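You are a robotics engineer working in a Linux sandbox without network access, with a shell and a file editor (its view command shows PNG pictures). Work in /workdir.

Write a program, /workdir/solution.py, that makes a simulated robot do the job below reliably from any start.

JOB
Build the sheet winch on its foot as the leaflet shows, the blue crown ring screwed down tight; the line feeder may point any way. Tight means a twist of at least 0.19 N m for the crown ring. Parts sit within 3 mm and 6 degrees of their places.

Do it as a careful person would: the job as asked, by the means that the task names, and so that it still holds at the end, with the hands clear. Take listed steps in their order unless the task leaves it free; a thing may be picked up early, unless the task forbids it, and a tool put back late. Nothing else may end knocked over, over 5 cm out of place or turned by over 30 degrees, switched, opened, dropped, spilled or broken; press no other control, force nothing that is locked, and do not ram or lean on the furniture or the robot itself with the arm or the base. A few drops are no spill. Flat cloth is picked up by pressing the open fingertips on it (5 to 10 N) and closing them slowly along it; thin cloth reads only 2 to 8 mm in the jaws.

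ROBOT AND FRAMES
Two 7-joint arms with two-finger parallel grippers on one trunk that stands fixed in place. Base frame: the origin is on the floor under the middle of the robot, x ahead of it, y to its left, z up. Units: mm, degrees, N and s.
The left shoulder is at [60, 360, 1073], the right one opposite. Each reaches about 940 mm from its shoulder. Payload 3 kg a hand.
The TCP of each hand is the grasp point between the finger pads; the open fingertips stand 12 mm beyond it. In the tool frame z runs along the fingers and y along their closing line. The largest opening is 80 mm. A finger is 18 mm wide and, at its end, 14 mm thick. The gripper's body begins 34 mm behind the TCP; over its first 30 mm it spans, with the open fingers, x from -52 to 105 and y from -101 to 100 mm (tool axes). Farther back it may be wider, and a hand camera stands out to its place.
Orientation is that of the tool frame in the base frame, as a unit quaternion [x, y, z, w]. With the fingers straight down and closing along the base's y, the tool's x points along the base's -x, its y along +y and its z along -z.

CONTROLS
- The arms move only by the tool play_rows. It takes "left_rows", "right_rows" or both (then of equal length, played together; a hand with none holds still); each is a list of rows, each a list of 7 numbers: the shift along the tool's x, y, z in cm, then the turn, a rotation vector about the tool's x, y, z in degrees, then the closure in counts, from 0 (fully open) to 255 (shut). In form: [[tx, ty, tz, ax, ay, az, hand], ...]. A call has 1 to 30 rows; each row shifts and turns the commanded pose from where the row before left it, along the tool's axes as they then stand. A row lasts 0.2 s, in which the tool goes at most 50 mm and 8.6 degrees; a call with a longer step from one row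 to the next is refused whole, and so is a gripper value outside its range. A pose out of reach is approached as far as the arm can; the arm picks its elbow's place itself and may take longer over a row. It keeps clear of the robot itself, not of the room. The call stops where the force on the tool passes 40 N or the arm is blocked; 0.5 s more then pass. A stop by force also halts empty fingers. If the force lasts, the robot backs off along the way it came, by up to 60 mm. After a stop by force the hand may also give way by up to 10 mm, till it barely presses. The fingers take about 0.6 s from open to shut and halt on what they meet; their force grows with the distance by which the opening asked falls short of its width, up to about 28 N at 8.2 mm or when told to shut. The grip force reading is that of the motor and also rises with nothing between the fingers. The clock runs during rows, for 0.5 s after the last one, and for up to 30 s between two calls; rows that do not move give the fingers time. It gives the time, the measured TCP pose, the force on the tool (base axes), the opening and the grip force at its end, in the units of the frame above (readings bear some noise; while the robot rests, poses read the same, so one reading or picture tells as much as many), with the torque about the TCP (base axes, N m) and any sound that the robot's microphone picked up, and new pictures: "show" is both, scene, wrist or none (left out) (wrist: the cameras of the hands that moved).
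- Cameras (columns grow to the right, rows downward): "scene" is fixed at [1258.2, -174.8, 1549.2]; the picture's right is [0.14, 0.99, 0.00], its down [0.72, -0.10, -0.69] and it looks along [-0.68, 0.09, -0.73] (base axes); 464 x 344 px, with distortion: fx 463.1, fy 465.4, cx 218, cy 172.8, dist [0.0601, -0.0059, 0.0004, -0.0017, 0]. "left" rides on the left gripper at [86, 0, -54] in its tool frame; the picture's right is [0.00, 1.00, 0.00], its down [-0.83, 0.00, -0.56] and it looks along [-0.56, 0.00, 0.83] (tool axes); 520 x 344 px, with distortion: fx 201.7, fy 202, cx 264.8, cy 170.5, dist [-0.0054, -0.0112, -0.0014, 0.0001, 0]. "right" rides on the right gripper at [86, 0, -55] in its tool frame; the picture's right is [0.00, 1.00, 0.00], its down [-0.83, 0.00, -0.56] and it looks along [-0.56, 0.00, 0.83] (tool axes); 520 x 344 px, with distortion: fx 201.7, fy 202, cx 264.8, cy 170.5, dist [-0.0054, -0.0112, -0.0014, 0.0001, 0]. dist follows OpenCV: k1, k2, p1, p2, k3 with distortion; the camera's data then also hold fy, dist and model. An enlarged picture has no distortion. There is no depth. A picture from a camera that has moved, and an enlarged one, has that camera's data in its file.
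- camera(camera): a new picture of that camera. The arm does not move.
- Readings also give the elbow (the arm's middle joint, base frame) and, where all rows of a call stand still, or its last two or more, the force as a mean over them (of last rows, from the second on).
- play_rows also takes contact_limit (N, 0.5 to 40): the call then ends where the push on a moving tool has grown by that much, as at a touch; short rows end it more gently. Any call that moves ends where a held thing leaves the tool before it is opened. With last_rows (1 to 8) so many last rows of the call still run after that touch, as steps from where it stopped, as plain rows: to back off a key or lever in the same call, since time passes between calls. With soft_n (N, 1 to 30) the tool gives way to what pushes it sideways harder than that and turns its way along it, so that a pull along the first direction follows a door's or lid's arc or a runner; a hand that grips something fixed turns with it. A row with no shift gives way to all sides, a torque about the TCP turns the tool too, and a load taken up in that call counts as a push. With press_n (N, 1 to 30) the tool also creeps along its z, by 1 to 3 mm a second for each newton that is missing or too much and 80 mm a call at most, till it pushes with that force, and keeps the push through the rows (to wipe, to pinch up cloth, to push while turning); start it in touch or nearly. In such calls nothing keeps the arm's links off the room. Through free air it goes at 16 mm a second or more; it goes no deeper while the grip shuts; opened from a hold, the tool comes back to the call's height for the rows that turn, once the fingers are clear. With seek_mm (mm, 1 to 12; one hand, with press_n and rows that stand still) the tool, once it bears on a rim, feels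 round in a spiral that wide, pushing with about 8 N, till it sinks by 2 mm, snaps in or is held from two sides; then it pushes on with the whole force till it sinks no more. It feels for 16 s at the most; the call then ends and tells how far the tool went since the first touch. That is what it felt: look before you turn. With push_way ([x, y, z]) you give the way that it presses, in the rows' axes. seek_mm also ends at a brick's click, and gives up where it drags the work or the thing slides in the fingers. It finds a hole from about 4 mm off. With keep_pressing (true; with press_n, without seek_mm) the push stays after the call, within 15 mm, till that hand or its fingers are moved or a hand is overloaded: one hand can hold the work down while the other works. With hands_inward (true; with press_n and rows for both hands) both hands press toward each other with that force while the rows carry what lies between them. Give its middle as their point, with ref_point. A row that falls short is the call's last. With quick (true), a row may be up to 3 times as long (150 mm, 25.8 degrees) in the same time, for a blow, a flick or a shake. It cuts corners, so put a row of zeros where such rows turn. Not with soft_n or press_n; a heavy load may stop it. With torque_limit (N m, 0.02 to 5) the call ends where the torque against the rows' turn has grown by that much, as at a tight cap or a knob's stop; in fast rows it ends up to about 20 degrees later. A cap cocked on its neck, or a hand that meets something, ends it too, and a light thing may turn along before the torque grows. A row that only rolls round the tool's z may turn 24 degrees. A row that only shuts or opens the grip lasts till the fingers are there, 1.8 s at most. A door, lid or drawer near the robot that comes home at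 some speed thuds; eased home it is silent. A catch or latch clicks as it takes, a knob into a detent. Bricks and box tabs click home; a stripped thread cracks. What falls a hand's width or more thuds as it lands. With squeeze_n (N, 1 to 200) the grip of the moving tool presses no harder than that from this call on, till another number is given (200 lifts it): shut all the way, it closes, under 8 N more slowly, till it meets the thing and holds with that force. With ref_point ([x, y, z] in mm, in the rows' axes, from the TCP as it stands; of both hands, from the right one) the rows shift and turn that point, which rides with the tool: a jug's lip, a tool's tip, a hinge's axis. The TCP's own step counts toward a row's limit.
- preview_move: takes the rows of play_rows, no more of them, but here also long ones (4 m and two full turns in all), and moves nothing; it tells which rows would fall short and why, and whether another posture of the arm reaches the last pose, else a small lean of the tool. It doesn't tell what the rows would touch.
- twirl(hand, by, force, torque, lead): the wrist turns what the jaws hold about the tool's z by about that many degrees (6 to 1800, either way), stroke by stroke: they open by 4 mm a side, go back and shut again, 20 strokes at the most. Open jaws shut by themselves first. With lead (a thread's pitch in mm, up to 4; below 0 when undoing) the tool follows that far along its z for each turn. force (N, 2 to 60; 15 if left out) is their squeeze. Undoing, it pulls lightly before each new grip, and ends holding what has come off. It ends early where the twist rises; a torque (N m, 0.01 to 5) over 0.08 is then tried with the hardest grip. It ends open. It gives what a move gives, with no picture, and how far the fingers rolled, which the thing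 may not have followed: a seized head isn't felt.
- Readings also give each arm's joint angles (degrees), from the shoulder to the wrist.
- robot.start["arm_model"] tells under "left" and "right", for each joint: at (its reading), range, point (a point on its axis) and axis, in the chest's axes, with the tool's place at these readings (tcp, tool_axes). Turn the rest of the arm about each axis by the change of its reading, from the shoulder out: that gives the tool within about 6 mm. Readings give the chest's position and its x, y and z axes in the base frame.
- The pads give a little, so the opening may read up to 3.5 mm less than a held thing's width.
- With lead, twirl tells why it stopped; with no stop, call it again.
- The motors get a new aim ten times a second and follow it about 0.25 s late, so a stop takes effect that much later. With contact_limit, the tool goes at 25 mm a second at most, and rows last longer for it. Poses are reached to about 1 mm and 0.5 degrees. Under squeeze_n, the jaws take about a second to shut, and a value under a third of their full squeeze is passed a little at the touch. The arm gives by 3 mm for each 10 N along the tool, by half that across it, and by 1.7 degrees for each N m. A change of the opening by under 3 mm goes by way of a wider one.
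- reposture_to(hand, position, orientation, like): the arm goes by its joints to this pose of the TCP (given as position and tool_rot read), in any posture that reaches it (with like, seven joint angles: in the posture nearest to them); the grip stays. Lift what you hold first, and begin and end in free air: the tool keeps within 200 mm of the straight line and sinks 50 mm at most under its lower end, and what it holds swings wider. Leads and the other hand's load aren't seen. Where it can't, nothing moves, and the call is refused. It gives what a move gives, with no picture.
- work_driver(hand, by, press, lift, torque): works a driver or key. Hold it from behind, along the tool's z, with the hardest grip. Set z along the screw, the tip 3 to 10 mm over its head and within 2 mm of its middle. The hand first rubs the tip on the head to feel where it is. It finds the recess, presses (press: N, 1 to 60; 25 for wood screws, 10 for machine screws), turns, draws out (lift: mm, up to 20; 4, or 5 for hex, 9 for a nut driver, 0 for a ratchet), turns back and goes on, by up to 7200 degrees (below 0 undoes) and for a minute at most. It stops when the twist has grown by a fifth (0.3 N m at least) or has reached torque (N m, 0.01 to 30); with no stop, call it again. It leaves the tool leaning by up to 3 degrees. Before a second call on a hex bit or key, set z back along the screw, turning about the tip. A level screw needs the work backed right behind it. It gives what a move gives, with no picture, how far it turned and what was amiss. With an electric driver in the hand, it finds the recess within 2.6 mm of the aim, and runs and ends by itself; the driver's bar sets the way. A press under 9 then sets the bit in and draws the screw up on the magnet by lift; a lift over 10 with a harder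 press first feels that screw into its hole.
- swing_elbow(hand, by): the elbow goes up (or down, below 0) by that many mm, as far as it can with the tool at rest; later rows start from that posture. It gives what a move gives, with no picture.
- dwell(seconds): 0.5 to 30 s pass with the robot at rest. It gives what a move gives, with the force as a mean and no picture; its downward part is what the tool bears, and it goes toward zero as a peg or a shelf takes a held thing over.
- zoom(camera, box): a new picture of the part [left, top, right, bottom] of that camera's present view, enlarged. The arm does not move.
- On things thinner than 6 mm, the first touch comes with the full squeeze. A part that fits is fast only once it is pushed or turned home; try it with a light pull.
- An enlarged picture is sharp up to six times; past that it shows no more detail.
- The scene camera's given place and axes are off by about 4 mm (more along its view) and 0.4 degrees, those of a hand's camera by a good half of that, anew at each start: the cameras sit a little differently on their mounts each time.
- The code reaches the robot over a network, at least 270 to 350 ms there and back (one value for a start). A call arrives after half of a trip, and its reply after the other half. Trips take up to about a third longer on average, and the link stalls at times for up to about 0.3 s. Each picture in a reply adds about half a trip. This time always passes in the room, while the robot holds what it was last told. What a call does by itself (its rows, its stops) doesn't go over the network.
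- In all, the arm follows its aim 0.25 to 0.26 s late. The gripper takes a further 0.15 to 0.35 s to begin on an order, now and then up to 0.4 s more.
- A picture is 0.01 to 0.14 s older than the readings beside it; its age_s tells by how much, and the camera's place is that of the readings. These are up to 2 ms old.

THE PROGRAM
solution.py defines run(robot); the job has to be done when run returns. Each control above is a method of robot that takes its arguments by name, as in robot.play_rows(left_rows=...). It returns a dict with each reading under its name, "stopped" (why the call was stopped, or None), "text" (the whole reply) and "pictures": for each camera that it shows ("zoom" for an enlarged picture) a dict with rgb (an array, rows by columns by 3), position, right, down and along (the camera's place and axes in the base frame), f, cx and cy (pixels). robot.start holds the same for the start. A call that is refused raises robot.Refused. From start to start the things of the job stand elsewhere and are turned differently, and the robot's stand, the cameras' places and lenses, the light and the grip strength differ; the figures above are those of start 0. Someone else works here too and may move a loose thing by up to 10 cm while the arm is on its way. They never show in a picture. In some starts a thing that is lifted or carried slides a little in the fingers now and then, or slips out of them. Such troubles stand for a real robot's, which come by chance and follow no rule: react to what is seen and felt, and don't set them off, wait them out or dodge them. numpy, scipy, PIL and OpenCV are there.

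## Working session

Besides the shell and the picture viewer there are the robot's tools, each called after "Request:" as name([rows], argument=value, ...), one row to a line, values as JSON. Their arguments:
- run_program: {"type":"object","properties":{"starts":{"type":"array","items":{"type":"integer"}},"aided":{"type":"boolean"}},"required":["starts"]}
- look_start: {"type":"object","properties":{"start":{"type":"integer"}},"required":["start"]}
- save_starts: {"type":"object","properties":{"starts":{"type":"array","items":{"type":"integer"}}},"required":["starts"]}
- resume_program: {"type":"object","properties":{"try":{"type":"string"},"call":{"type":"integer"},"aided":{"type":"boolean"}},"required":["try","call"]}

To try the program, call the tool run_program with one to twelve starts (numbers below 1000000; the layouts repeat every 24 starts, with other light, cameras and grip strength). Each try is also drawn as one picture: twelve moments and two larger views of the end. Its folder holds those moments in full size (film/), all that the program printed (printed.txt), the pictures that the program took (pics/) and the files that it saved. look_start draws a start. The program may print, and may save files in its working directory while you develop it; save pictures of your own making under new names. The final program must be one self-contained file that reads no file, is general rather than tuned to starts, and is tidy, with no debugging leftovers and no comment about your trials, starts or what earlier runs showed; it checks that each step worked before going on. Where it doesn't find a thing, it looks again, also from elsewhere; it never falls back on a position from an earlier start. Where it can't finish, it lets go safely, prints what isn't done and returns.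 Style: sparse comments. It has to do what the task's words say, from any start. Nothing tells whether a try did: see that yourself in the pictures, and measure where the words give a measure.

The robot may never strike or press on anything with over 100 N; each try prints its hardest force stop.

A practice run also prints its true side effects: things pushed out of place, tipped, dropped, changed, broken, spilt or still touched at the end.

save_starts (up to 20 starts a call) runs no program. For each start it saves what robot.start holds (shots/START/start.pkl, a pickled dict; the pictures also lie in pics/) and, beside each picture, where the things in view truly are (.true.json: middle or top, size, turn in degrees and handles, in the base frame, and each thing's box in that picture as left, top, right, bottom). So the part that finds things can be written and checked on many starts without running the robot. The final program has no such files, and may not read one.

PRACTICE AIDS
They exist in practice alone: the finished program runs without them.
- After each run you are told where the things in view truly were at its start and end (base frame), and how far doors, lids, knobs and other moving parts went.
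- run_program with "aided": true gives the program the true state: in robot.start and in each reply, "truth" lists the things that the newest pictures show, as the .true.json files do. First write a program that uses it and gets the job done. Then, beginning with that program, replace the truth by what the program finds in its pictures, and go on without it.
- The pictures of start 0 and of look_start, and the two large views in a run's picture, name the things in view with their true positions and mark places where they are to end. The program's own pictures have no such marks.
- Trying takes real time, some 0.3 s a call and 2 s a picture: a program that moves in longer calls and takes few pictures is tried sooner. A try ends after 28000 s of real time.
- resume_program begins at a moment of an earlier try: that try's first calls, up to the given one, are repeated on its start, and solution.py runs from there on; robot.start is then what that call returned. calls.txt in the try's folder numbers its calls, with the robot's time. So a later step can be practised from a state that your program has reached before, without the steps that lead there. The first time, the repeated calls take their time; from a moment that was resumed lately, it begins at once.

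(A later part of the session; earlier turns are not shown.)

View /workdir/tmp/m.png

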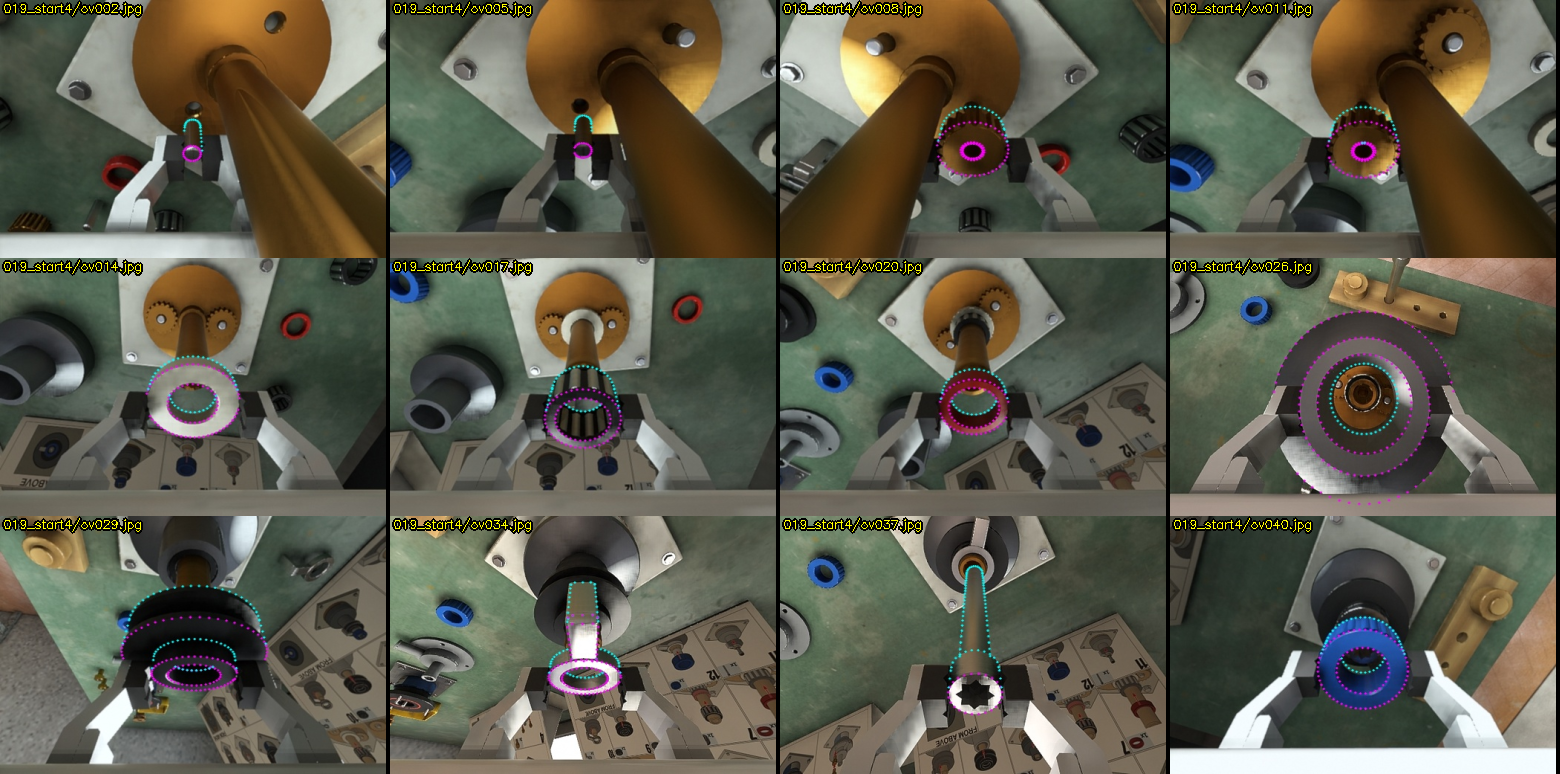

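```bash
cd /workdir; wc -l dev/p*.py; cat dev/p1_base.py dev/p2_shapes.py
```

```text
   73 dev/p1_base.py
  180 dev/p2_shapes.py
  284 dev/p3_vision.py
  158 dev/p4_arm.py
  138 dev/p5_plan.py
  323 dev/p6_job.py
 1156 total
"""Builds the sheet winch on its foot, in the leaflet's order, and screws the crown ring tight."""
from dataclasses import dataclass, field
from functools import lru_cache

import cv2
import numpy as np
from scipy.spatial.transform import Rotation

DOWN = np.diag([-1.0, 1.0, -1.0])
UP = np.array([0.0, 0.0, 1.0])


class Trouble(Exception):
    """A step did not work."""


# ---------------------------------------------------------------- frames

def frame(position=(0, 0, 0), axes=np.eye(3)):
    position, axes = np.asarray(position, float), np.asarray(axes, float)
    out = np.zeros(np.broadcast_shapes(position.shape[:-1], axes.shape[:-2]) + (4, 4))
    out[..., :3, :3], out[..., :3, 3], out[..., 3, 3] = axes, position, 1
    return out


def spin(vector):
    """Rotation matrices of rotation vectors in degrees."""
    vector = np.asarray(vector, float)
    return Rotation.from_rotvec(vector.reshape(-1, 3), degrees=True).as_matrix().reshape(vector.shape + (3,))


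def turn(axis, degrees):
    return frame(axes=spin(np.multiply.outer(degrees, np.eye(3)["xyz".index(axis)])))


def rotation_vector(axes):
    return Rotation.from_matrix(axes).as_rotvec(degrees=True)


def inverse(pose):
    return np.linalg.inv(pose)


def apply(pose, points):
    return points @ np.swapaxes(pose[..., :3, :3], -1, -2) + pose[..., None, :3, 3]


def shifted(pose, by):
    return frame(by) @ pose


def norm(vectors):
    return np.linalg.norm(vectors, axis=-1)


def unit(vectors):
    return vectors / np.maximum(norm(vectors), 1e-9)[..., None]


def grid(*axes):
    return np.stack(np.meshgrid(*axes, indexing="ij"), -1).reshape(-1, len(axes)).astype(float)


def tool_pose(position, angles):
    """Angles: yaw about the vertical, lean of the closing line, tilt about it (camera side up)."""
    angles = np.asarray(angles, float)
    axes = Rotation.from_euler("ZXY", angles.reshape(-1, 3) * [-1, 1, 1], degrees=True).as_matrix()
    return frame(position, DOWN @ axes.reshape(angles.shape + (3,)))


def slant(pose):
    """Angle of a frame's z axis from the vertical."""
    return np.degrees(np.arccos(np.clip(pose[..., 2, 2], -1, 1)))


# ---------------------------------------------------------------- shapes

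def beyond(*gaps):
    """Signed distance from a solid, given the gaps to its pairs of faces."""
    return np.sqrt(sum(np.maximum(gap, 0) ** 2 for gap in gaps)) + np.minimum(np.maximum.reduce(gaps), 0)


def circle(radius, z, x=0, y=0, count=25):
    angles = np.linspace(0, 2 * np.pi, count)
    return np.c_[x + radius * np.cos(angles), y + radius * np.sin(angles), np.full(count, z)]


def strokes(line, weight):
    """Rows of middle, direction and weight for the pieces of a polyline."""
    return np.c_[(line[1:] + line[:-1]) / 2, unit(np.diff(line, axis=0)), np.full(len(line) - 1, weight)]


def straight(start, end, weight):
    return strokes(np.linspace(start, end, int(np.clip(norm(end - start) / 3, 3, 24))), weight)


@dataclass
class Tube:
    inner: float
    outer: float
    low: float
    high: float
    x: float = 0
    y: float = 0
    bevel: float = 0

    def distance(self, points):
        radius = np.hypot(points[..., 0] - self.x, points[..., 1] - self.y)
        across = np.maximum(radius - self.outer, self.inner - radius) if self.inner else radius - self.outer
        return beyond(across, np.maximum(self.low - points[..., 2], points[..., 2] - self.high))

    def edges(self, eye):
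        near, far = (self.high, self.low) if eye[2] > self.low else (self.low, self.high)
        centre, out = np.array([self.x, self.y, 0]), []
        for radius in filter(None, (self.inner, self.outer)):
            count = int(np.clip(2.4 * radius, 25, 65))
            lip = radius - self.bevel * (radius == self.outer)
            out += [strokes(circle(lip, near, self.x, self.y, count), 1),
                    strokes(circle(radius, far, self.x, self.y, count), FAINT)]
        way = (eye - centre)[:2]
        if norm(way) > self.outer:
            for angle in np.arctan2(way[1], way[0]) + np.arccos(self.outer / norm(way)) * np.array([-1, 1]):
                side = centre + self.outer * np.array([np.cos(angle), np.sin(angle), 0])
                out.append(straight(side + near * UP, side + far * UP, FAINT))
        return np.vstack(out)


class Box:
    def __init__(self, xs, ys, zs, pose=np.eye(4)):
        spans = np.array([xs, ys, zs], float)
        self.half = np.ptp(spans, axis=1) / 2
        self.pose = pose @ frame(spans.mean(1))
        self.seen_from = {}

    def distance(self, points):
        return beyond(*np.moveaxis(np.abs((points - self.pose[:3, 3]) @ self.pose[:3, :3]) - self.half, -1, 0))

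    def edges(self, eye):
        up = np.sign((eye - self.pose[:3, 3]) @ self.pose[:3, 2] + self.half[2])
        if up not in self.seen_from:
            signs = grid([-1, 1], [-1, 1], [-1, 1])
            corners = apply(self.pose, signs * self.half)
            self.seen_from[up] = np.vstack([
                straight(corners[i], corners[j], 1 if signs[i, 2] == signs[j, 2] == up else FAINT)
                for i in range(8) for j in range(i) if np.sum(signs[i] != signs[j]) == 1])
        return self.seen_from[up]

    def balls(self, radius):
        """Rows of centre and radius for balls that fill the box."""
        spans = [np.linspace(-h, h, int(np.ceil(1.3 * h / radius)) + 1) for h in np.maximum(self.half - radius, 0)]
        centres = apply(self.pose, grid(*spans))
        return np.c_[centres, np.full(len(centres), radius)]


@dataclass(eq=False)
class Kind:
    """A shape, with z up from its underside.

    `colours` bounds the log ratios red/green, blue/green and own/surrounding brightness at the points `face`.
    `bulk` holds solids that are in the way but show no sure edges.
    """
    name: str
    solids: list
    radius: float = 0
    height: float = 0
    face: np.ndarray = None
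    colours: list = None
    bulk: list = field(default_factory=list)

    def distance(self, points):
        return np.minimum.reduce([solid.distance(points) for solid in self.solids + self.bulk])

    def edges(self, eye):
        return np.vstack([solid.edges(eye) for solid in self.solids])


@dataclass(eq=False)
class Thing:
    kind: Kind
    pose: np.ndarray
    match: float = 0

    @property
    def place(self):
        return self.pose[:3, 3]

    def rim(self):
        """Points on all its edges."""
        return apply(self.pose, self.kind.edges(9000 * UP)[:, :3])

    def distance(self, points, limit):
        """Signed distance of points, cut off at `limit`."""
        local = (points - self.place) @ self.pose[:3, :3]
        near = np.maximum(np.abs(local[..., 0]), np.abs(local[..., 1])) < self.kind.radius + limit
        near &= local[..., 2] < self.kind.height + limit
        out = np.full(near.shape, float(limit))
        if near.any():
            out[near] = np.minimum(self.kind.distance(local[near]), limit)
        return out


class Pads:
    """The edges of the finger pads that the hand's camera sees."""
    ENDS = np.array([[9, 1, 9, 9, 13, 9], [9, 9.3, -5, 9, 9.3, 8], [9, 14.1, -5, 9, 14.1, 8], [9, 1, -6, 9, 9, -6],
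                     [-9, 1, -6, -9, 8, -6], [-8, 0, -6, 8, 0, -6], [-8, 8.2, -6, 8, 8.2, -6], [9, 0, -6, 9, 0, 1]])

    def __init__(self, opening):
        ends = self.ENDS.reshape(-1, 2, 3) + [0, opening / 2, 0]
        self.lines = np.vstack([strokes(np.linspace(*pair, 9) * [1, sign, 1], 1) for pair in ends for sign in (-1, 1)])

    def edges(self, eye):
        return self.lines


def hand_boxes(opening):
    """Boxes of the gripper in the tool frame, each with the radius of its corners."""
    boxes = [(Box((-19, 19), (-101, 101), (-105, -34)), 13), (Box((-52, -19), (-17, 17), (-82, -45)), 8),
             (Box((79, 103), (-12, 12), (-80, -52)), 6), (Box((30, 80), (-6, 6), (-100, -70)), 6),
             (Box((-46, 46), (-46, 46), (-200, -106)), 30)]
    for sign in (-1, 1):
        for width, thickness, span, radius in ((9, 14, (-5, 12), 3), (10, 20, (-15, -3), 5), (11, 26, (-36, -13), 7)):
            boxes.append((Box((-width, width), sign * (opening / 2 + np.array([0, thickness])), span), radius))
    return boxes


TABLE = 725.0
FAINT = 0.3
GREY, ANY, ORANGE = [(-0.13, 0.12), (-0.14, 0.13)], [(-9, 9)], [(0.05, 0.55), (-1.1, -0.25)]
PIN = Kind("gear pin", [Tube(0, 5, 0.3, 27, bevel=0.6)], 5, 27, circle(2, 27), [(-0.08, 0.08), (-0.07, 0.1)] + ANY)
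GEAR = Kind("gear", [Tube(5.4, 18.8, 0, 14.3), Tube(5.4, 6.3, 0, 14.3)], 19, 14, circle(11, 14), ORANGE + ANY)
THRUST = Kind("thrust ring", [Tube(13.4, 25, 0, 8)], 25, 8, circle(19, 8), GREY + [(0.15, 9)])
CAGE = Kind("roller cage", [Tube(14, 19.2, 0, 22)], 20, 22, circle(16.5, 22), GREY + [(-9, 0.1)])
SPACER = Kind("bearing spacer", [Tube(13.5, 18.5, 0, 10)], 18.5, 10, circle(16, 10), [(0.5, 9)] + ANY + ANY)
DRUM = Kind("drum", [Tube(0, 62, 0, 27), Tube(20.3, 28.1, 44, 80)], 63, 80, circle(24, 80), GREY + ANY,
            [Tube(0, 50, 20, 35), Tube(0, 38, 20, 42)])
JAW = Kind("tailing jaw", [Tube(13.6, 38, 0, 18), Tube(13.6, 21.7, 18, 26.7)], 38, 27, circle(30, 18), GREY + [(-9, 0)])
FEEDER = Kind("line feeder", [Tube(13.5, 21, 0, 8), Box((20, 46.8), (-6.2, 6.2), (3, 8)),
                              Box((41.5, 46.8), (-6.2, 6.2), (-22, 3))], 47, 8, circle(17, 8), GREY + ANY)
FEEDER_RING = Kind("feeder ring", FEEDER.solids[:1], 21, 8, FEEDER.face, FEEDER.colours)
SHAFT = Kind("drive shaft", [Tube(0, 7, 0, 126), Tube(0, 10.2, 126, 140)], 10.5, 140, circle(8.5, 140), GREY + ANY)
CROWN = Kind("crown ring", [Tube(13.5, 23.1, 0, 18)], 24, 18, circle(18, 18), [(-9, -0.2), (0.1, 9)] + ANY)
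FOOT = Kind("foot", [Box((-94.5, 94.5), (-84.4, 84.4), (0, 10.5)), Tube(0, 61.7, 11.5, 22), Tube(0, 13, 41, 147),
                     Tube(8.1, 11.9, 147, 148.2), *[Tube(0, 6.2, 21.9, 22, x) for x in (-37, 37)]],
            95, 148, circle(52, 22), ORANGE + ANY,
            [Tube(0, 16, 22, 41), *[Tube(0, 9, 0, 18, x, y) for x, y in grid([-81, 81], [-70, 70])]])
BLOCK = Kind("parts block", [Box((-110, 110), (-28, 28), (0, 19)), Tube(0, 20.8, 19, 40.5, 70.5), Tube(0, 11, 40.5, 46.5, 70.5),
                             *[Tube(0, 5.6, 18.9, 19, x) for x in (-85, -40)]], 110, 47, circle(20, 19, -15), ORANGE + ANY)
PUMP = Kind("pump housing", [Tube(0, 61.5, 0, 5), Tube(0, 34, 5, 21), Tube(7.7, 10.5, 21, 55.5)], 85, 56, circle(42, 5), GREY + ANY,
            [Tube(70, 84, 0, 22)])
LEAN = frame([0, -2, 1]) @ turn("x", 60.6)
LEAFLET = Kind("leaflet", [Box((-210, 210), (0, 300), (-3, 0), LEAN)], 900, 1500, apply(LEAN, grid(np.arange(-195, 200, 15), [20, 45], [0])),
               [(-0.05, 0.15), (-0.3, 0)] + ANY,
               [Box((-210, 800), (0, 300), (-100, -2), LEAN), Box((-900, 900), (240, 500), (0, 1500))])
```

```bash
cd /workdir; cat dev/p3_vision.py
```

```text
# ---------------------------------------------------------------- pictures

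CAMERA = frame([85.6, 0, -54.6], spin([0, -34.2, 0]) @ spin([0, 0, 90]))
CONTRASTS = np.array([[0.5, 0.7, 0.4], [6, -6, 0], [1, 1, -2]])


def edge_field(rgb, sigma):
    """Colour gradient at twice its angle, scaled so that any clean edge peaks near 1."""
    tone = cv2.GaussianBlur(cv2.transform(np.log(rgb.astype(np.float32) + 20), CONTRASTS), (0, 0), sigma)
    gx, gy = (cv2.Sobel(tone, -1, dx, 1 - dx, scale=sigma / 8) for dx in (1, 0))
    xx, yy, xy = (np.einsum("ijk,ijk->ij", a, b) for a, b in ((gx, gx), (gy, gy), (gx, gy)))
    peak = cv2.dilate(xx + yy, np.ones((2 * round(1.5 * sigma) + 1,) * 2)) + 0.06 ** 2
    return np.dstack([(xx - yy) / peak, 2 * xy / peak])


def edge_pattern(ways):
    """What the edge field holds on edges that run these ways."""
    x, y = unit(ways).T
    return np.c_[y * y - x * x, -2 * x * y].astype(np.float32)


def sample(image, pixels):
    return cv2.remap(image, pixels.astype(np.float32), None, cv2.INTER_LINEAR, borderMode=cv2.BORDER_REFLECT)


def hidden(points, eye, things):
    steps = np.cumsum(np.linspace(1.2, 10, 44))
    rays = points[:, None] + steps[:, None] * unit(eye - points)[:, None]
    return sum((thing.distance(rays, 1).min(1) < -0.15 for thing in things), np.zeros(len(points))) > 0


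class Picture:
    def __init__(self, data, arm):
        self.arm, self.rgb = arm, data["rgb"]
        self.given = frame(data["position"], np.c_[data["right"], data["down"], data["along"]])
        self.lens = np.array([[data["f"], 0, data["cx"]], [0, data["f"], data["cy"]], [0, 0, 1]])
        self.tool = self.given @ inverse(CAMERA)
        self.pads = Thing(Pads(80 * (1 - arm.closure / 255)), self.tool)
        self.hand = Thing(Kind("hand", [box for box, _ in hand_boxes(arm.opening)[5:]], 101, 12), self.tool)
        self.fields = {}

    @property
    def pose(self):
        return self.given @ self.arm.mount_error

    def pixels(self, local):
        return self.lens[:2, 2] + self.lens[0, 0] * local[..., :2] / np.maximum(local[..., 2:], 1)

    def project(self, points):
        return self.pixels(apply(inverse(self.pose), points))

    def covers(self, points):
        pixels = self.project(points)
        return np.all((pixels > 3) & (pixels < np.array(self.rgb.shape[1::-1]) - 4), axis=-1)

    def field(self, blur):
        level = int(np.clip(round(np.log2(max(blur, 0.1)) + 1), 0, 5))
        if level not in self.fields:
            self.fields[level] = (cv2.GaussianBlur(self.field(0), (0, 0), 2.0 ** (level - 1)) if level
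                                  else edge_field(self.rgb, 1.2))
        return self.fields[level]


class Outline:
    """The edges of a thing that a picture should show."""

    def __init__(self, picture, thing, screens=()):
        self.picture = picture
        eye = picture.pose[:3, 3]
        edges = thing.kind.edges(apply(inverse(thing.pose), eye[None])[0])
        edges = edges[picture.covers(apply(thing.pose, edges[:, :3]))]
        edges = edges[~hidden(apply(thing.pose, edges[:, :3]), eye, screens)]
        self.points, self.weight = edges[:, :3], edges[:, 6].sum()
        ends = [picture.project(apply(thing.pose, self.points + share * edges[:, 3:6])) for share in (0, 1)]
        self.pattern = edge_pattern(ends[1] - ends[0]) * edges[:, 6:].astype(np.float32)
        self.scale = picture.lens[0, 0] / norm(thing.place - eye)

    def score(self, poses, blur=0, mounts=None):
        camera = self.picture.pose if mounts is None else self.picture.given @ mounts
        local = apply((inverse(camera) @ poses).astype(np.float32), self.points.astype(np.float32))
        seen = sample(self.picture.field(blur * self.scale), self.picture.pixels(local))
        return seen.reshape(len(seen), -1) @ self.pattern.ravel()


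def outlines(pictures, thing, others=()):
    rim = thing.rim()
    lines = [Outline(picture, thing, [thing, picture.hand, *others]) for picture in pictures
             if picture.covers(rim).sum() > 8]
    return [line for line in lines if line.weight > 8]


def climb(score, spread, blur, rounds, count):
    """Cross-entropy search round zero for the highest score(values, blur); the blur shrinks as it goes."""
    random = np.random.default_rng(0)
    free = np.flatnonzero(spread)
    mean, cover = np.zeros(len(free)), np.diag(np.square(spread, dtype=float)[free])
    values, bound = np.zeros((count, len(spread))), 3 * np.asarray(spread)[free]
    for width in np.geomspace(blur, 0.1, rounds):
        values[:, free] = np.clip(random.multivariate_normal(mean, cover, count), -bound, bound)
        values[0, free] = mean
        best = values[np.argsort(-score(values, width))[:count // 8]][:, free]
        cover = 0.3 * cover + 0.7 * (best - mean).T @ (best - mean) / len(best)
        mean = best.mean(0)
    values[0, free] = mean
    return values[0]


def nudge(values):
    return frame(values[..., :3], spin(values[..., 3:6]))


def refine(thing, pictures, spread, others=(), about=None, rounds=10):
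    """Fits a thing's edges, shifting and turning it in the frame `about` by some `spread` (mm, degrees)."""
    about = frame(thing.place) if about is None else about
    lines = outlines(pictures, thing, others)
    if not lines:
        return Thing(thing.kind, thing.pose)
    weight, start = sum(line.weight for line in lines), inverse(about) @ thing.pose
    spread = np.array(spread, float)

    def score(values, blur):
        poses = about @ nudge(values) @ start
        return (sum(line.score(poses, blur) for line in lines) / weight
                - 0.001 * np.sum((values / np.maximum(spread, 1e-6)) ** 2, 1))

    values = climb(score, spread, 0.6 * spread[:3].max(), rounds, 40 * np.count_nonzero(spread))
    pose = about @ nudge(values) @ start
    return Thing(thing.kind, pose, float(sum(line.score(pose[None])[0] for line in lines) / weight))


def calibrate(arm, foot, pictures, finger_pictures):
    """Fits the camera's place on its mount and the foot's place together."""
    fingers = [Outline(picture, picture.pads) for picture in finger_pictures]
    spread = np.array([2.5, 2.5, 2.5, 0.3, 0.3, 0.3, 3, 3, 0, 0, 0, 2])
    for share in (1, 0.3):
        lines = outlines(pictures, foot)
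        weight, mount = sum(line.weight for line in lines), arm.mount_error
        before = np.r_[mount[:3, 3], rotation_vector(mount[:3, :3])]

        def score(values, blur):
            poses, mounts = foot.pose @ nudge(values[:, 6:]), nudge(before + values[:, :6])
            return (sum(line.score(poses, blur, mounts) for line in lines) / weight
                    + sum(line.score(line.picture.pads.pose, blur, mounts) / line.weight for line in fingers) / 6
                    - 0.001 * np.sum(((before + values[:, :6]) / spread[:6]) ** 2, 1))

        values = climb(score, share * spread, 2.5 * share, 20, 300)
        arm.mount_error = nudge(before + values[:6])
        foot = Thing(foot.kind, foot.pose @ nudge(values[6:]), float(sum(
            line.score(foot.pose @ nudge(values[None, 6:]))[0] for line in lines) / weight))
    return foot


def off_colour(thing, pictures, others=()):
    """How far the colour of a thing's face lies outside the bounds of its kind."""
    face = apply(thing.pose, thing.kind.face)
    around = np.vstack([circle(min(thing.kind.radius, 90) + gap, TABLE, *thing.place[:2]) for gap in (12, 25, 40)])
    found = []
    for picture in pictures:
        shown = picture.covers(face)
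        if shown.sum() > 8:
            shown &= ~hidden(face + UP, picture.pose[:3, 3], [picture.hand, *others])
        if shown.sum() > 8:
            own, table = (np.median(np.log(sample(picture.rgb, picture.project(points)[None])[0] + 10.0), axis=0)
                          for points in (face[shown], around))
            found.append([own[0] - own[1], own[2] - own[1], (own - table).mean()])
    if not found:
        return 1.0
    colour = np.median(found, axis=0)
    return float(np.abs(colour - np.clip(colour, *np.transpose(thing.kind.colours))) @ [1, 1, 0.4])


def clashes(thing, others):
    """Whether a thing would take up the room of another."""
    rim = thing.rim()
    rim = np.vstack([rim, (rim + rim.mean(0)) / 2])
    return any(norm((thing.place - other.place)[:2]) < 11 or np.mean(other.distance(rim, 1) < -1.5) > 0.1
               for other in others)


class Overhead:
    """The edges in several views, laid over each other on level planes with cells of 2 mm."""

    def __init__(self, pictures, centre, half):
        self.pictures, self.corner, self.size = pictures, np.array(centre[:2]) - half, half
        self.views, self.planes = {}, {}
        for picture in pictures:
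            ground = inverse(picture.pose) @ frame([*self.corner - 0.5, TABLE])
            warp = picture.lens @ ground[:3, [0, 1, 3]]
            layers = np.dstack([picture.rgb, np.pad(np.full(np.array(picture.rgb.shape[:2]) - 6, 1, np.uint8), 3)])
            layers = cv2.warpPerspective(layers, warp, (2 * half, 2 * half), borderMode=cv2.BORDER_REPLICATE,
                                         flags=cv2.INTER_LINEAR | cv2.WARP_INVERSE_MAP)
            left, top, width, height = cv2.boundingRect(layers[..., 3].copy())
            if min(width, height) > 8:
                window = np.s_[top:top + height, left:left + width]
                field = np.zeros((2 * half, 2 * half, 3), np.float32)
                field[window] = np.dstack([edge_field(layers[window][..., :3], 1.0), np.ones((height, width))])
                field[window] *= layers[window][..., 3:]
                eye = tuple(picture.pose[:3, 3].round())
                self.views[eye] = self.views.get(eye, 0) + cv2.resize(field, (half, half), interpolation=cv2.INTER_AREA)
        for field in self.views.values():
            field /= np.maximum(field[..., 2:], 1)

    def plane(self, z):
        z = 3 * round(z / 3)
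        if z not in self.planes:
            total = np.zeros((self.size, self.size, 3), np.float32)
            for eye, field in self.views.items():
                scale = (eye[2] - TABLE) / (eye[2] - z)
                warp = np.c_[scale * np.eye(2), (1 - scale) * (eye[:2] - self.corner) / 2]
                total += cv2.warpAffine(field, warp, total.shape[:2], flags=cv2.INTER_LINEAR | cv2.WARP_INVERSE_MAP)
            self.planes[z] = [total[..., i] / (total[..., 2] + 0.5) for i in (0, 1)]
        return self.planes[z]

    def search(self, kind, rests, count):
        """The best places for a kind of thing that lies in one of these poses, shifted along the table."""
        best, which = np.zeros((self.size, self.size), np.float32), np.zeros((self.size, self.size), int)
        for index, rest in enumerate(rests):
            edges = kind.edges(apply(inverse(rest), 9000 * UP[None])[0])
            points = apply(rest, edges[:, :3])
            keep = np.flatnonzero((edges[:, 6] == 1) & (points[:, 2] < TABLE + 150))
            keep = keep[~hidden(points[keep], 9000 * UP, [Thing(kind, rest)])]
            keep = keep[::1 + len(keep) // 70]
            total = np.zeros_like(best)
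            for point, pattern in zip(points[keep], edge_pattern(edges[keep, 3:6] @ rest[:2, :3].T)):
                shift = np.round(point[1::-1] / 2).astype(int)
                source, target = (tuple(slice(max(s, 0), max(self.size + min(s, 0), 0)) for s in way) for way in (shift, -shift))
                for plane, share in zip(self.plane(point[2]), pattern):
                    cv2.scaleAdd(plane[source], float(share / len(keep)), total[target], total[target])
            which[total > best] = index
            best = np.maximum(best, total)
        peaks = np.argwhere((best == cv2.dilate(best, np.ones((9, 9)))) & (best > 0.03))
        peaks = peaks[np.argsort(-best[tuple(peaks.T)])[:count]]
        return [Thing(kind, shifted(rests[which[row, column]], [*self.corner + 2 * np.array([column, row]), 0]),
                      float(best[row, column])) for row, column in peaks]

    def find(self, kind, rests, count, others, plausible):
        """Up to `count` things of a kind, the surest first."""
        fits = []
        for guess in self.search(FEEDER_RING if kind is FEEDER else kind, rests, 80):
            if plausible(guess) and not clashes(guess, others) and off_colour(guess, self.pictures, others) < 0.12:
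                fits.append(fit_feeder(guess, self.pictures, others, 6) if kind is FEEDER else
                            refine(guess, self.pictures, [2, 2, 0, 0, 0, float(kind.radius > 90)], others, rounds=6))
            if len(fits) == count + 3:
                break
        found = []
        for fit in sorted(fits, key=lambda fit: 2 * off_colour(fit, self.pictures, others) - fit.match):
            if len(found) < count and fit.match > 0.22 and not clashes(fit, found):
                found.append(fit)
        return found


def standing(yaws=(0,), z=TABLE):
    return frame([0, 0, z]) @ turn("z", np.array(yaws, float))


def ring_rests():
    """Poses of the feeder's ring, level or tipped, at the heights where it may lie."""
    tips = [[0, 0, 0]] + [[tip * np.cos(way), tip * np.sin(way), 0] for tip, count in ((20, 8), (36, 12))
                          for way in np.arange(count) * 2 * np.pi / count]
    return [frame([0, 0, TABLE + z], spin(tip)) @ frame(-8 * UP) for tip in tips for z in range(8, 50, 6)
            if z > 5 + 0.33 * norm(np.array(tip))]


def fit_feeder(ring, pictures, others, rounds=10):
    """Finds the arm and the leg that belong to a ring, either way up."""
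    ring = refine(Thing(FEEDER_RING, ring.pose), pictures, [2, 2, 3, 7, 7, 0], others, rounds=rounds)
    fits = []
    for face in (np.eye(4), frame(8 * UP) @ turn("x", 180.0)):
        poses = ring.pose @ turn("z", np.arange(0, 360, 6.0)) @ face
        bar = Kind("bar", FEEDER.solids[1:2], 47, 8)
        scores = np.zeros(len(poses))
        for first in range(0, len(poses), 5):
            for line in outlines(pictures, Thing(bar, poses[first + 2]), [ring]):
                scores[first:first + 5] += line.score(poses[first:first + 5], 1)
        fits.append(refine(Thing(FEEDER, poses[scores.argmax()]), pictures, [1, 1, 1, 3, 3, 4], others, rounds=rounds))
    return max(fits, key=lambda fit: fit.match - 0.01 * min(abs(hover_gap(fit, others)), 10))


def hover_gap(feeder, others):
    """Gap between the feeder's outer end and what lies under it."""
    end = apply(feeder.pose, grid([42, 46], [-6, 6], [-22, 8]))
    return min(end[:, 2].min() - TABLE, *(other.distance(end, 30).min() for other in others))
```

```bash
cd /workdir; cat dev/p4_arm.py dev/p5_plan.py
```

```text
# ---------------------------------------------------------------- arms

class Arm:
    """One arm: its kinematics, its readings and the pose that it was last told."""

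    def __init__(self, robot, side):
        self.robot, self.side = robot, side
        self.sign = 1 if side == "right" else -1
        start = robot.start
        model = start["arm_model"][side]
        chest = frame(start["chest position"], np.transpose(start["chest axes"]))
        self.zero = np.array(model["at"])
        self.limits = np.array(model["range"]).T
        self.pivots = apply(chest, np.array(model["point"]))
        self.axes = np.array(model["axis"]) @ chest[:3, :3].T
        self.zero_tool = chest @ frame(model["tcp"], np.transpose(model["tool_axes"]))
        self.shoulder = self.pivots[0]
        self.closure = 0
        self.mount_error = np.eye(4)
        self.lens = start["pictures"][side]
        self.foot = self.held = None
        self.bias = np.zeros(3)
        self.read(start)
        self.aim = self.pose

    def read(self, reply):
        side = self.side
        self.reply = reply
        self.pose = frame(reply[side + "_position"] + self.bias, Rotation.from_quat(reply[side + "_tool_rot"]).as_matrix())
        self.force = np.array(reply.get(side + "_mean force", reply[side + "_wrist_force"]))
        self.opening = reply[side + "_opening"]
        self.joints = np.array(reply[side + "_joint angles"])
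        return reply

    def angles(self, poses):
        """Yaw, lean and tilt, with the yaw wound into the wrist's range."""
        angles = Rotation.from_matrix(DOWN @ poses[..., :3, :3]).as_euler("ZXY", degrees=True) * [-1, 1, 1]
        low = 70 * self.sign - 180
        angles[..., 0] = (angles[..., 0] - low) % 360 + low
        return angles

    def forward(self, joints):
        pose = np.tile(np.eye(4), (len(joints), 1, 1))
        pivots, axes = [], []
        for i, (pivot, axis) in enumerate(zip(self.pivots, self.axes)):
            pivots.append(pose[:, :3, :3] @ pivot + pose[:, :3, 3])
            axes.append(pose[:, :3, :3] @ axis)
            rotation = spin(np.outer(joints[:, i] - self.zero[i], axis))
            pose = pose @ frame(pivot - rotation @ pivot, rotation)
        return pose @ self.zero_tool, np.stack(pivots, 1), np.stack(axes, 1)

    def solve(self, poses):
        """Joint angles with the elbow straight up, the joints' places, and the degrees left to the nearest limit."""
        way = poses[:, :3, 3] - 220 * poses[:, :3, 2] - self.shoulder
        joints = np.tile([0.0, 20, 0, 100, 0, 60, 0], (len(poses), 1))
        joints[:, 0] = self.sign * np.degrees(np.arctan2(way[:, 1], way[:, 0]))
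        joints[:, 6] = joints[:, 0] - self.sign * self.angles(poses)[:, 0]
        for _ in range(14):
            at, pivots, axes = self.forward(joints)
            error = np.c_[(poses[:, :3, 3] - at[:, :3, 3]) / 300,
                          np.radians(rotation_vector(poses[:, :3, :3] @ at[:, :3, :3].transpose(0, 2, 1)))]
            rates = np.concatenate([np.cross(axes, at[:, None, :3, 3] - pivots) / 300, axes], 2)
            rates[:, 2] = 0
            square = rates.transpose(0, 2, 1) @ rates + 0.002 * np.eye(6)
            step = np.degrees(rates @ np.linalg.solve(square, error[..., None]))[..., 0]
            joints = np.clip(joints + step / np.maximum(1, np.abs(step).max(1, keepdims=True) / 25), *self.limits)
        room = np.minimum(joints - self.limits[0], self.limits[1] - joints)
        room[:, 3] = np.minimum(joints[:, 3] - 30, room[:, 3])
        return joints, pivots, np.where(norm(error) < 0.01, room.min(1), -90)

    def play(self, poses, **options):
        """Runs the tool through these poses. Returns why it stopped, or None."""
        for first in range(0, len(poses), 30):
            rows = []
            for pose in poses[first:first + 30]:
                step = inverse(self.aim) @ pose
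                rows.append([*(step[:3, 3] / 10).tolist(), *rotation_vector(step[:3, :3]).tolist(), self.closure])
                self.aim = pose
            reply = self.read(self.robot.play_rows(**{self.side + "_rows": rows}, **options))
            if reply["stopped"] or "press_n" in options or "soft_n" in options:
                self.aim = self.pose
            if reply["stopped"]:
                return reply["stopped"]
        return None

    def spaced(self, corners, step, ease=True):
        """Rows' poses along these corners, at most `step` mm apart."""
        corners = np.array(corners)
        values = np.c_[corners[:, :3, 3], self.angles(corners)]
        legs = np.diff(values, axis=0)
        ends = np.r_[0, np.cumsum(np.maximum(norm(legs[:, :3]) / step, np.abs(legs[:, 3:]).sum(1) / 8) + 1e-6)]
        count = int(np.ceil(ends[-1])) + (2 if ease and ends[-1] > 1 else 0)
        weights = np.minimum(1, np.minimum(np.arange(count) + 1, count - np.arange(count)) / (3 if ease else 1))
        places = np.cumsum(weights) / weights.sum() * ends[-1]
        values = np.stack([np.interp(places, ends, column) for column in values.T], 1)
        return tool_pose(values[:, :3], values[:, 3:])

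    def move(self, pose, step=40, **options):
        return self.play(self.spaced([self.aim, pose], step, ease=step > 10), **options)

    def set_opening(self, width):
        self.closure = int(np.clip(round(255 * (1 - width / 80)), 0, 255))

    def fingers(self, width, **options):
        self.set_opening(width)
        return self.play([self.aim] * 2, **options)

    def go(self, pose):
        """A move through free air."""
        if norm(pose[:3, 3] - self.aim[:3, 3]) > 0.5 or norm(self.angles(pose) - self.angles(self.aim)) > 0.5:
            self.expect(self.move(pose))
        if norm(pose[:3, 3] - self.pose[:3, 3]) > 10:
            self.aim = self.pose
            raise Trouble(f"the {self.side} arm fell short")

    def swing(self, pose, joints):
        """A long move through free air. It goes by the joints, since the elbow wanders in long rows."""
        if np.abs(joints - self.joints).max() > 15:
            orientation = Rotation.from_matrix(pose[:3, :3]).as_quat().tolist()
            try:
                reply = self.read(self.robot.reposture_to(hand=self.side, position=(pose[:3, 3] - self.bias).tolist(),
                                                          orientation=orientation, like=joints.tolist()))
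                self.aim = self.pose if reply["stopped"] else pose
                self.expect(reply["stopped"])
            except self.robot.Refused:
                pass
        self.go(pose)

    def expect(self, stopped):
        if stopped:
            raise Trouble(f"the {self.side} arm stopped: {stopped}")

    def creep(self, pose, limit):
        """A short, guarded move that makes up for the arm's present lag."""
        lag = self.aim @ inverse(self.pose)
        lag = frame(self.aim[:3, 3] - self.pose[:3, 3] + pose[:3, 3], lag[:3, :3] @ pose[:3, :3])
        return self.move(lag, 4.5, contact_limit=limit)

    def picture(self, box):
        reply = self.robot.zoom(camera=self.side, box=[int(round(value)) for value in box])
        picture = Picture(reply["pictures"]["zoom"], self)
        # The tool's reading has a steady offset that the camera's place does not share.
        change = 0.2 * (picture.tool - self.pose)[:3, 3]
        self.bias, self.pose = self.bias + change, shifted(self.pose, change)
        return picture

    def look(self, points, margin=20, detail=2.6):
        """An enlarged picture round these points, with at most `detail` pixels to the millimetre."""
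        local = apply(inverse(self.pose @ CAMERA), points)
        depth = np.maximum(local[:, 2:], 30)
        pixels = [self.lens["cx"], self.lens["cy"]] + self.lens["f"] * local[:, :2] / depth
        size = np.array(self.lens["rgb"].shape[1::-1])
        span = np.ptp(pixels, axis=0) + 2 * margin * self.lens["f"] / depth.mean()
        span = size * np.clip(max(*span / size, self.lens["f"] / depth.mean() / detail), 0.18, 1)
        low = np.clip((pixels.max(0) + pixels.min(0) - span) / 2, 0, size - span)
        return self.picture([*low, *low + span])


# ---------------------------------------------------------------- planning

@dataclass(eq=False)
class Grip:
    tool: np.ndarray
    width: float
    cost: float

    @property
    def opening(self):
        return self.width + 10


def pinch(tilt, floor, ahead=0):
    """Tool pose with the pads on the z axis and the fingers' lowest corner at the height `floor`."""
    cos, sin = np.cos(np.radians(tilt)), np.sin(np.radians(tilt))
    return tool_pose([7 * sin + ahead * cos, 0, floor + 12 * cos + 9 * abs(sin)], [0, 0, tilt])


def round_grips(width, floor, tilts=(-15, 0, 10, 20, 30, 40), ahead=0):
    return [Grip(pinch(tilt, floor, ahead), width, 0.08 * abs(tilt - 5)) for tilt in tilts]


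def feeder_grips():
    over = frame(8 * UP) @ turn("x", 180.0)
    grips = []
    for tilt in range(-50, 51, 10):
        cost = 0.08 * abs(tilt)
        for side in (0.0, 180.0):
            for face in (np.eye(4), over):
                grips += [Grip(face @ turn("z", side + spun) @ pinch(tilt, 2), 42, cost + abs(spun) / 30)
                          for spun in (-36, -18, 0, 18, 36)]
            grips += [Grip(face @ frame([x, 0, 0]) @ turn("z", side) @ pinch(tilt, floor), 12.4, cost + 5)
                      for face, x, floor in ((np.eye(4), 37, -2), (over, 38, 2), (over, 43, 14))]
    return grips


GRIPS = {PIN: round_grips(10, 12.5, ahead=4), GEAR: round_grips(37, 2.5, ahead=4), THRUST: round_grips(50, 2),
         CAGE: round_grips(39.5, 6), SPACER: round_grips(37, 2), JAW: round_grips(44, 19.5),
         DRUM: round_grips(56.5, 56, (0, 15, 30, 40, 50)), SHAFT: round_grips(21, 128),
         CROWN: round_grips(47.5, 4), FEEDER: feeder_grips()}
FINE_SPINS = turn("z", np.arange(0, 360, 3.0))
SPINS = FINE_SPINS[::4]


@lru_cache
def hand_balls(opening):
    return np.vstack([box.balls(radius) + [0, 0, 0, 2 * (i < 5)] for i, (box, radius) in enumerate(hand_boxes(opening))])


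def gaps(centres, radii, things, limit):
    """For each row of balls, the least gap to these things, cut off at `limit`."""
    least = np.full(len(centres), float(limit))
    for thing in things:
        least = np.minimum(least, (thing.distance(centres, limit + radii.max()) - radii).min(1))
    return least


def hand_gaps(tools, opening, things, limit):
    balls = hand_balls(round(opening))
    return gaps(apply(tools, balls[:, :3]), balls[:, 3], things, limit)


def raised(poses, height):
    return shifted(poses, np.maximum(height - poses[..., 2, 3], 0)[..., None] * UP)


def reach_costs(arm, tools, things):
    """Grows as the arm nears a joint's limit; infinite where it cannot stand."""
    _, pivots, room = arm.solve(tools)
    shares = np.array([0, 0.15, 0.35, 0.6])[:, None]
    centres = np.concatenate([apply(tools, -235 * UP[None]), pivots[:, 5:6] + shares * (pivots[:, 3:4] - pivots[:, 5:6])], 1)
    clear = gaps(centres, np.full(5, 60), things, 20) > 8
    clear &= centres[..., 2].min(1) > TABLE + 85
    return np.where(clear & (room > 4), 0.25 * np.maximum(25 - room, 0), np.inf)


def stand_costs(arm, tools, openings, things):
    """Costs of tool poses that the hand comes down into and rises out of."""
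    costs = np.where(tools[:, 2, 2] < -0.4, 0.0, np.inf)
    for opening in np.unique(openings):
        rows = np.flatnonzero((openings == opening) & np.isfinite(costs))
        balls = hand_balls(round(opening))
        lowest = (apply(tools[rows], balls[:, :3])[..., 2] - balls[:, 3]).min(1)
        gap = hand_gaps(tools[rows], opening, things, 12)
        costs[rows] = np.where((gap > 1.2) & (lowest > TABLE + 1), 0.8 * (12 - gap) + 12 / np.maximum(gap, 1), np.inf)
    for poses in (tools, raised(tools, 990)):
        rows = np.flatnonzero(np.isfinite(costs))
        if len(rows):
            costs[rows] += reach_costs(arm, poses[rows], things)
    return costs


@dataclass
class Goal:
    """Where a part is to go: its poses, any of which will do, and how far above them its guide begins."""
    poses: np.ndarray
    entry: float = 0
    post: Thing = None

    def drop(self, grip):
        """How far above its seat the part must be let go, for the hand to stay clear of the post."""
        if self.post is None:
            return 0
        drops = np.arange(self.entry, -2, -2).clip(0)
        clear = hand_gaps(shifted(self.poses[0] @ grip.tool, drops[:, None] * UP), grip.opening, [self.post], 9) > 2.5
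        return drops[np.cumprod(clear).sum() - 1]


def best_poses(arm, poses, grips, things, lifts=0):
    """For each grip, the cost and the index of the best of these poses of the part."""
    tools = shifted(poses[:, None] @ np.array([grip.tool for grip in grips]), np.multiply.outer(lifts, UP))
    openings = np.tile([grip.opening for grip in grips], len(poses))
    costs = stand_costs(arm, tools.reshape(-1, 4, 4), openings, things).reshape(len(poses), -1)
    costs += 0.01 * np.abs(arm.angles(tools.reshape(-1, 4, 4))[:, 0] - arm.angles(arm.aim)[0]).reshape(costs.shape)
    return costs.min(0), costs.argmin(0)


def picks(arm, part, things, shunned):
    """The grips by which the arm can take a part, each with its cost."""
    poses = part.pose[None] if part.kind is FEEDER else part.pose @ SPINS
    grips = GRIPS[part.kind]
    costs, best = best_poses(arm, poses, grips, things)
    found = []
    for grip, cost, pose in zip(grips, costs, poses[best]):
        if np.isfinite(cost) and hand_gaps((pose @ grip.tool)[None], grip.opening, [Thing(part.kind, pose)], 5)[0] > 2:
            cost += 10 * sum(side == arm.side and np.abs(tool - pose @ grip.tool)[:3, :3].max() < 0.4 for side, tool in shunned)
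            found.append((cost + grip.cost, grip, Thing(part.kind, pose)))
    return found


def places(arm, kind, goal, grips, things, spare=0):
    """For each grip, the cost of the best way to bring the part to its goal, and the part's pose there."""
    drops = np.array([goal.drop(grip) + spare for grip in grips], float)
    costs, best = best_poses(arm, goal.poses, grips, things, drops)
    return costs + drops * (0.25 if kind is DRUM else 0.02), goal.poses[best]
```

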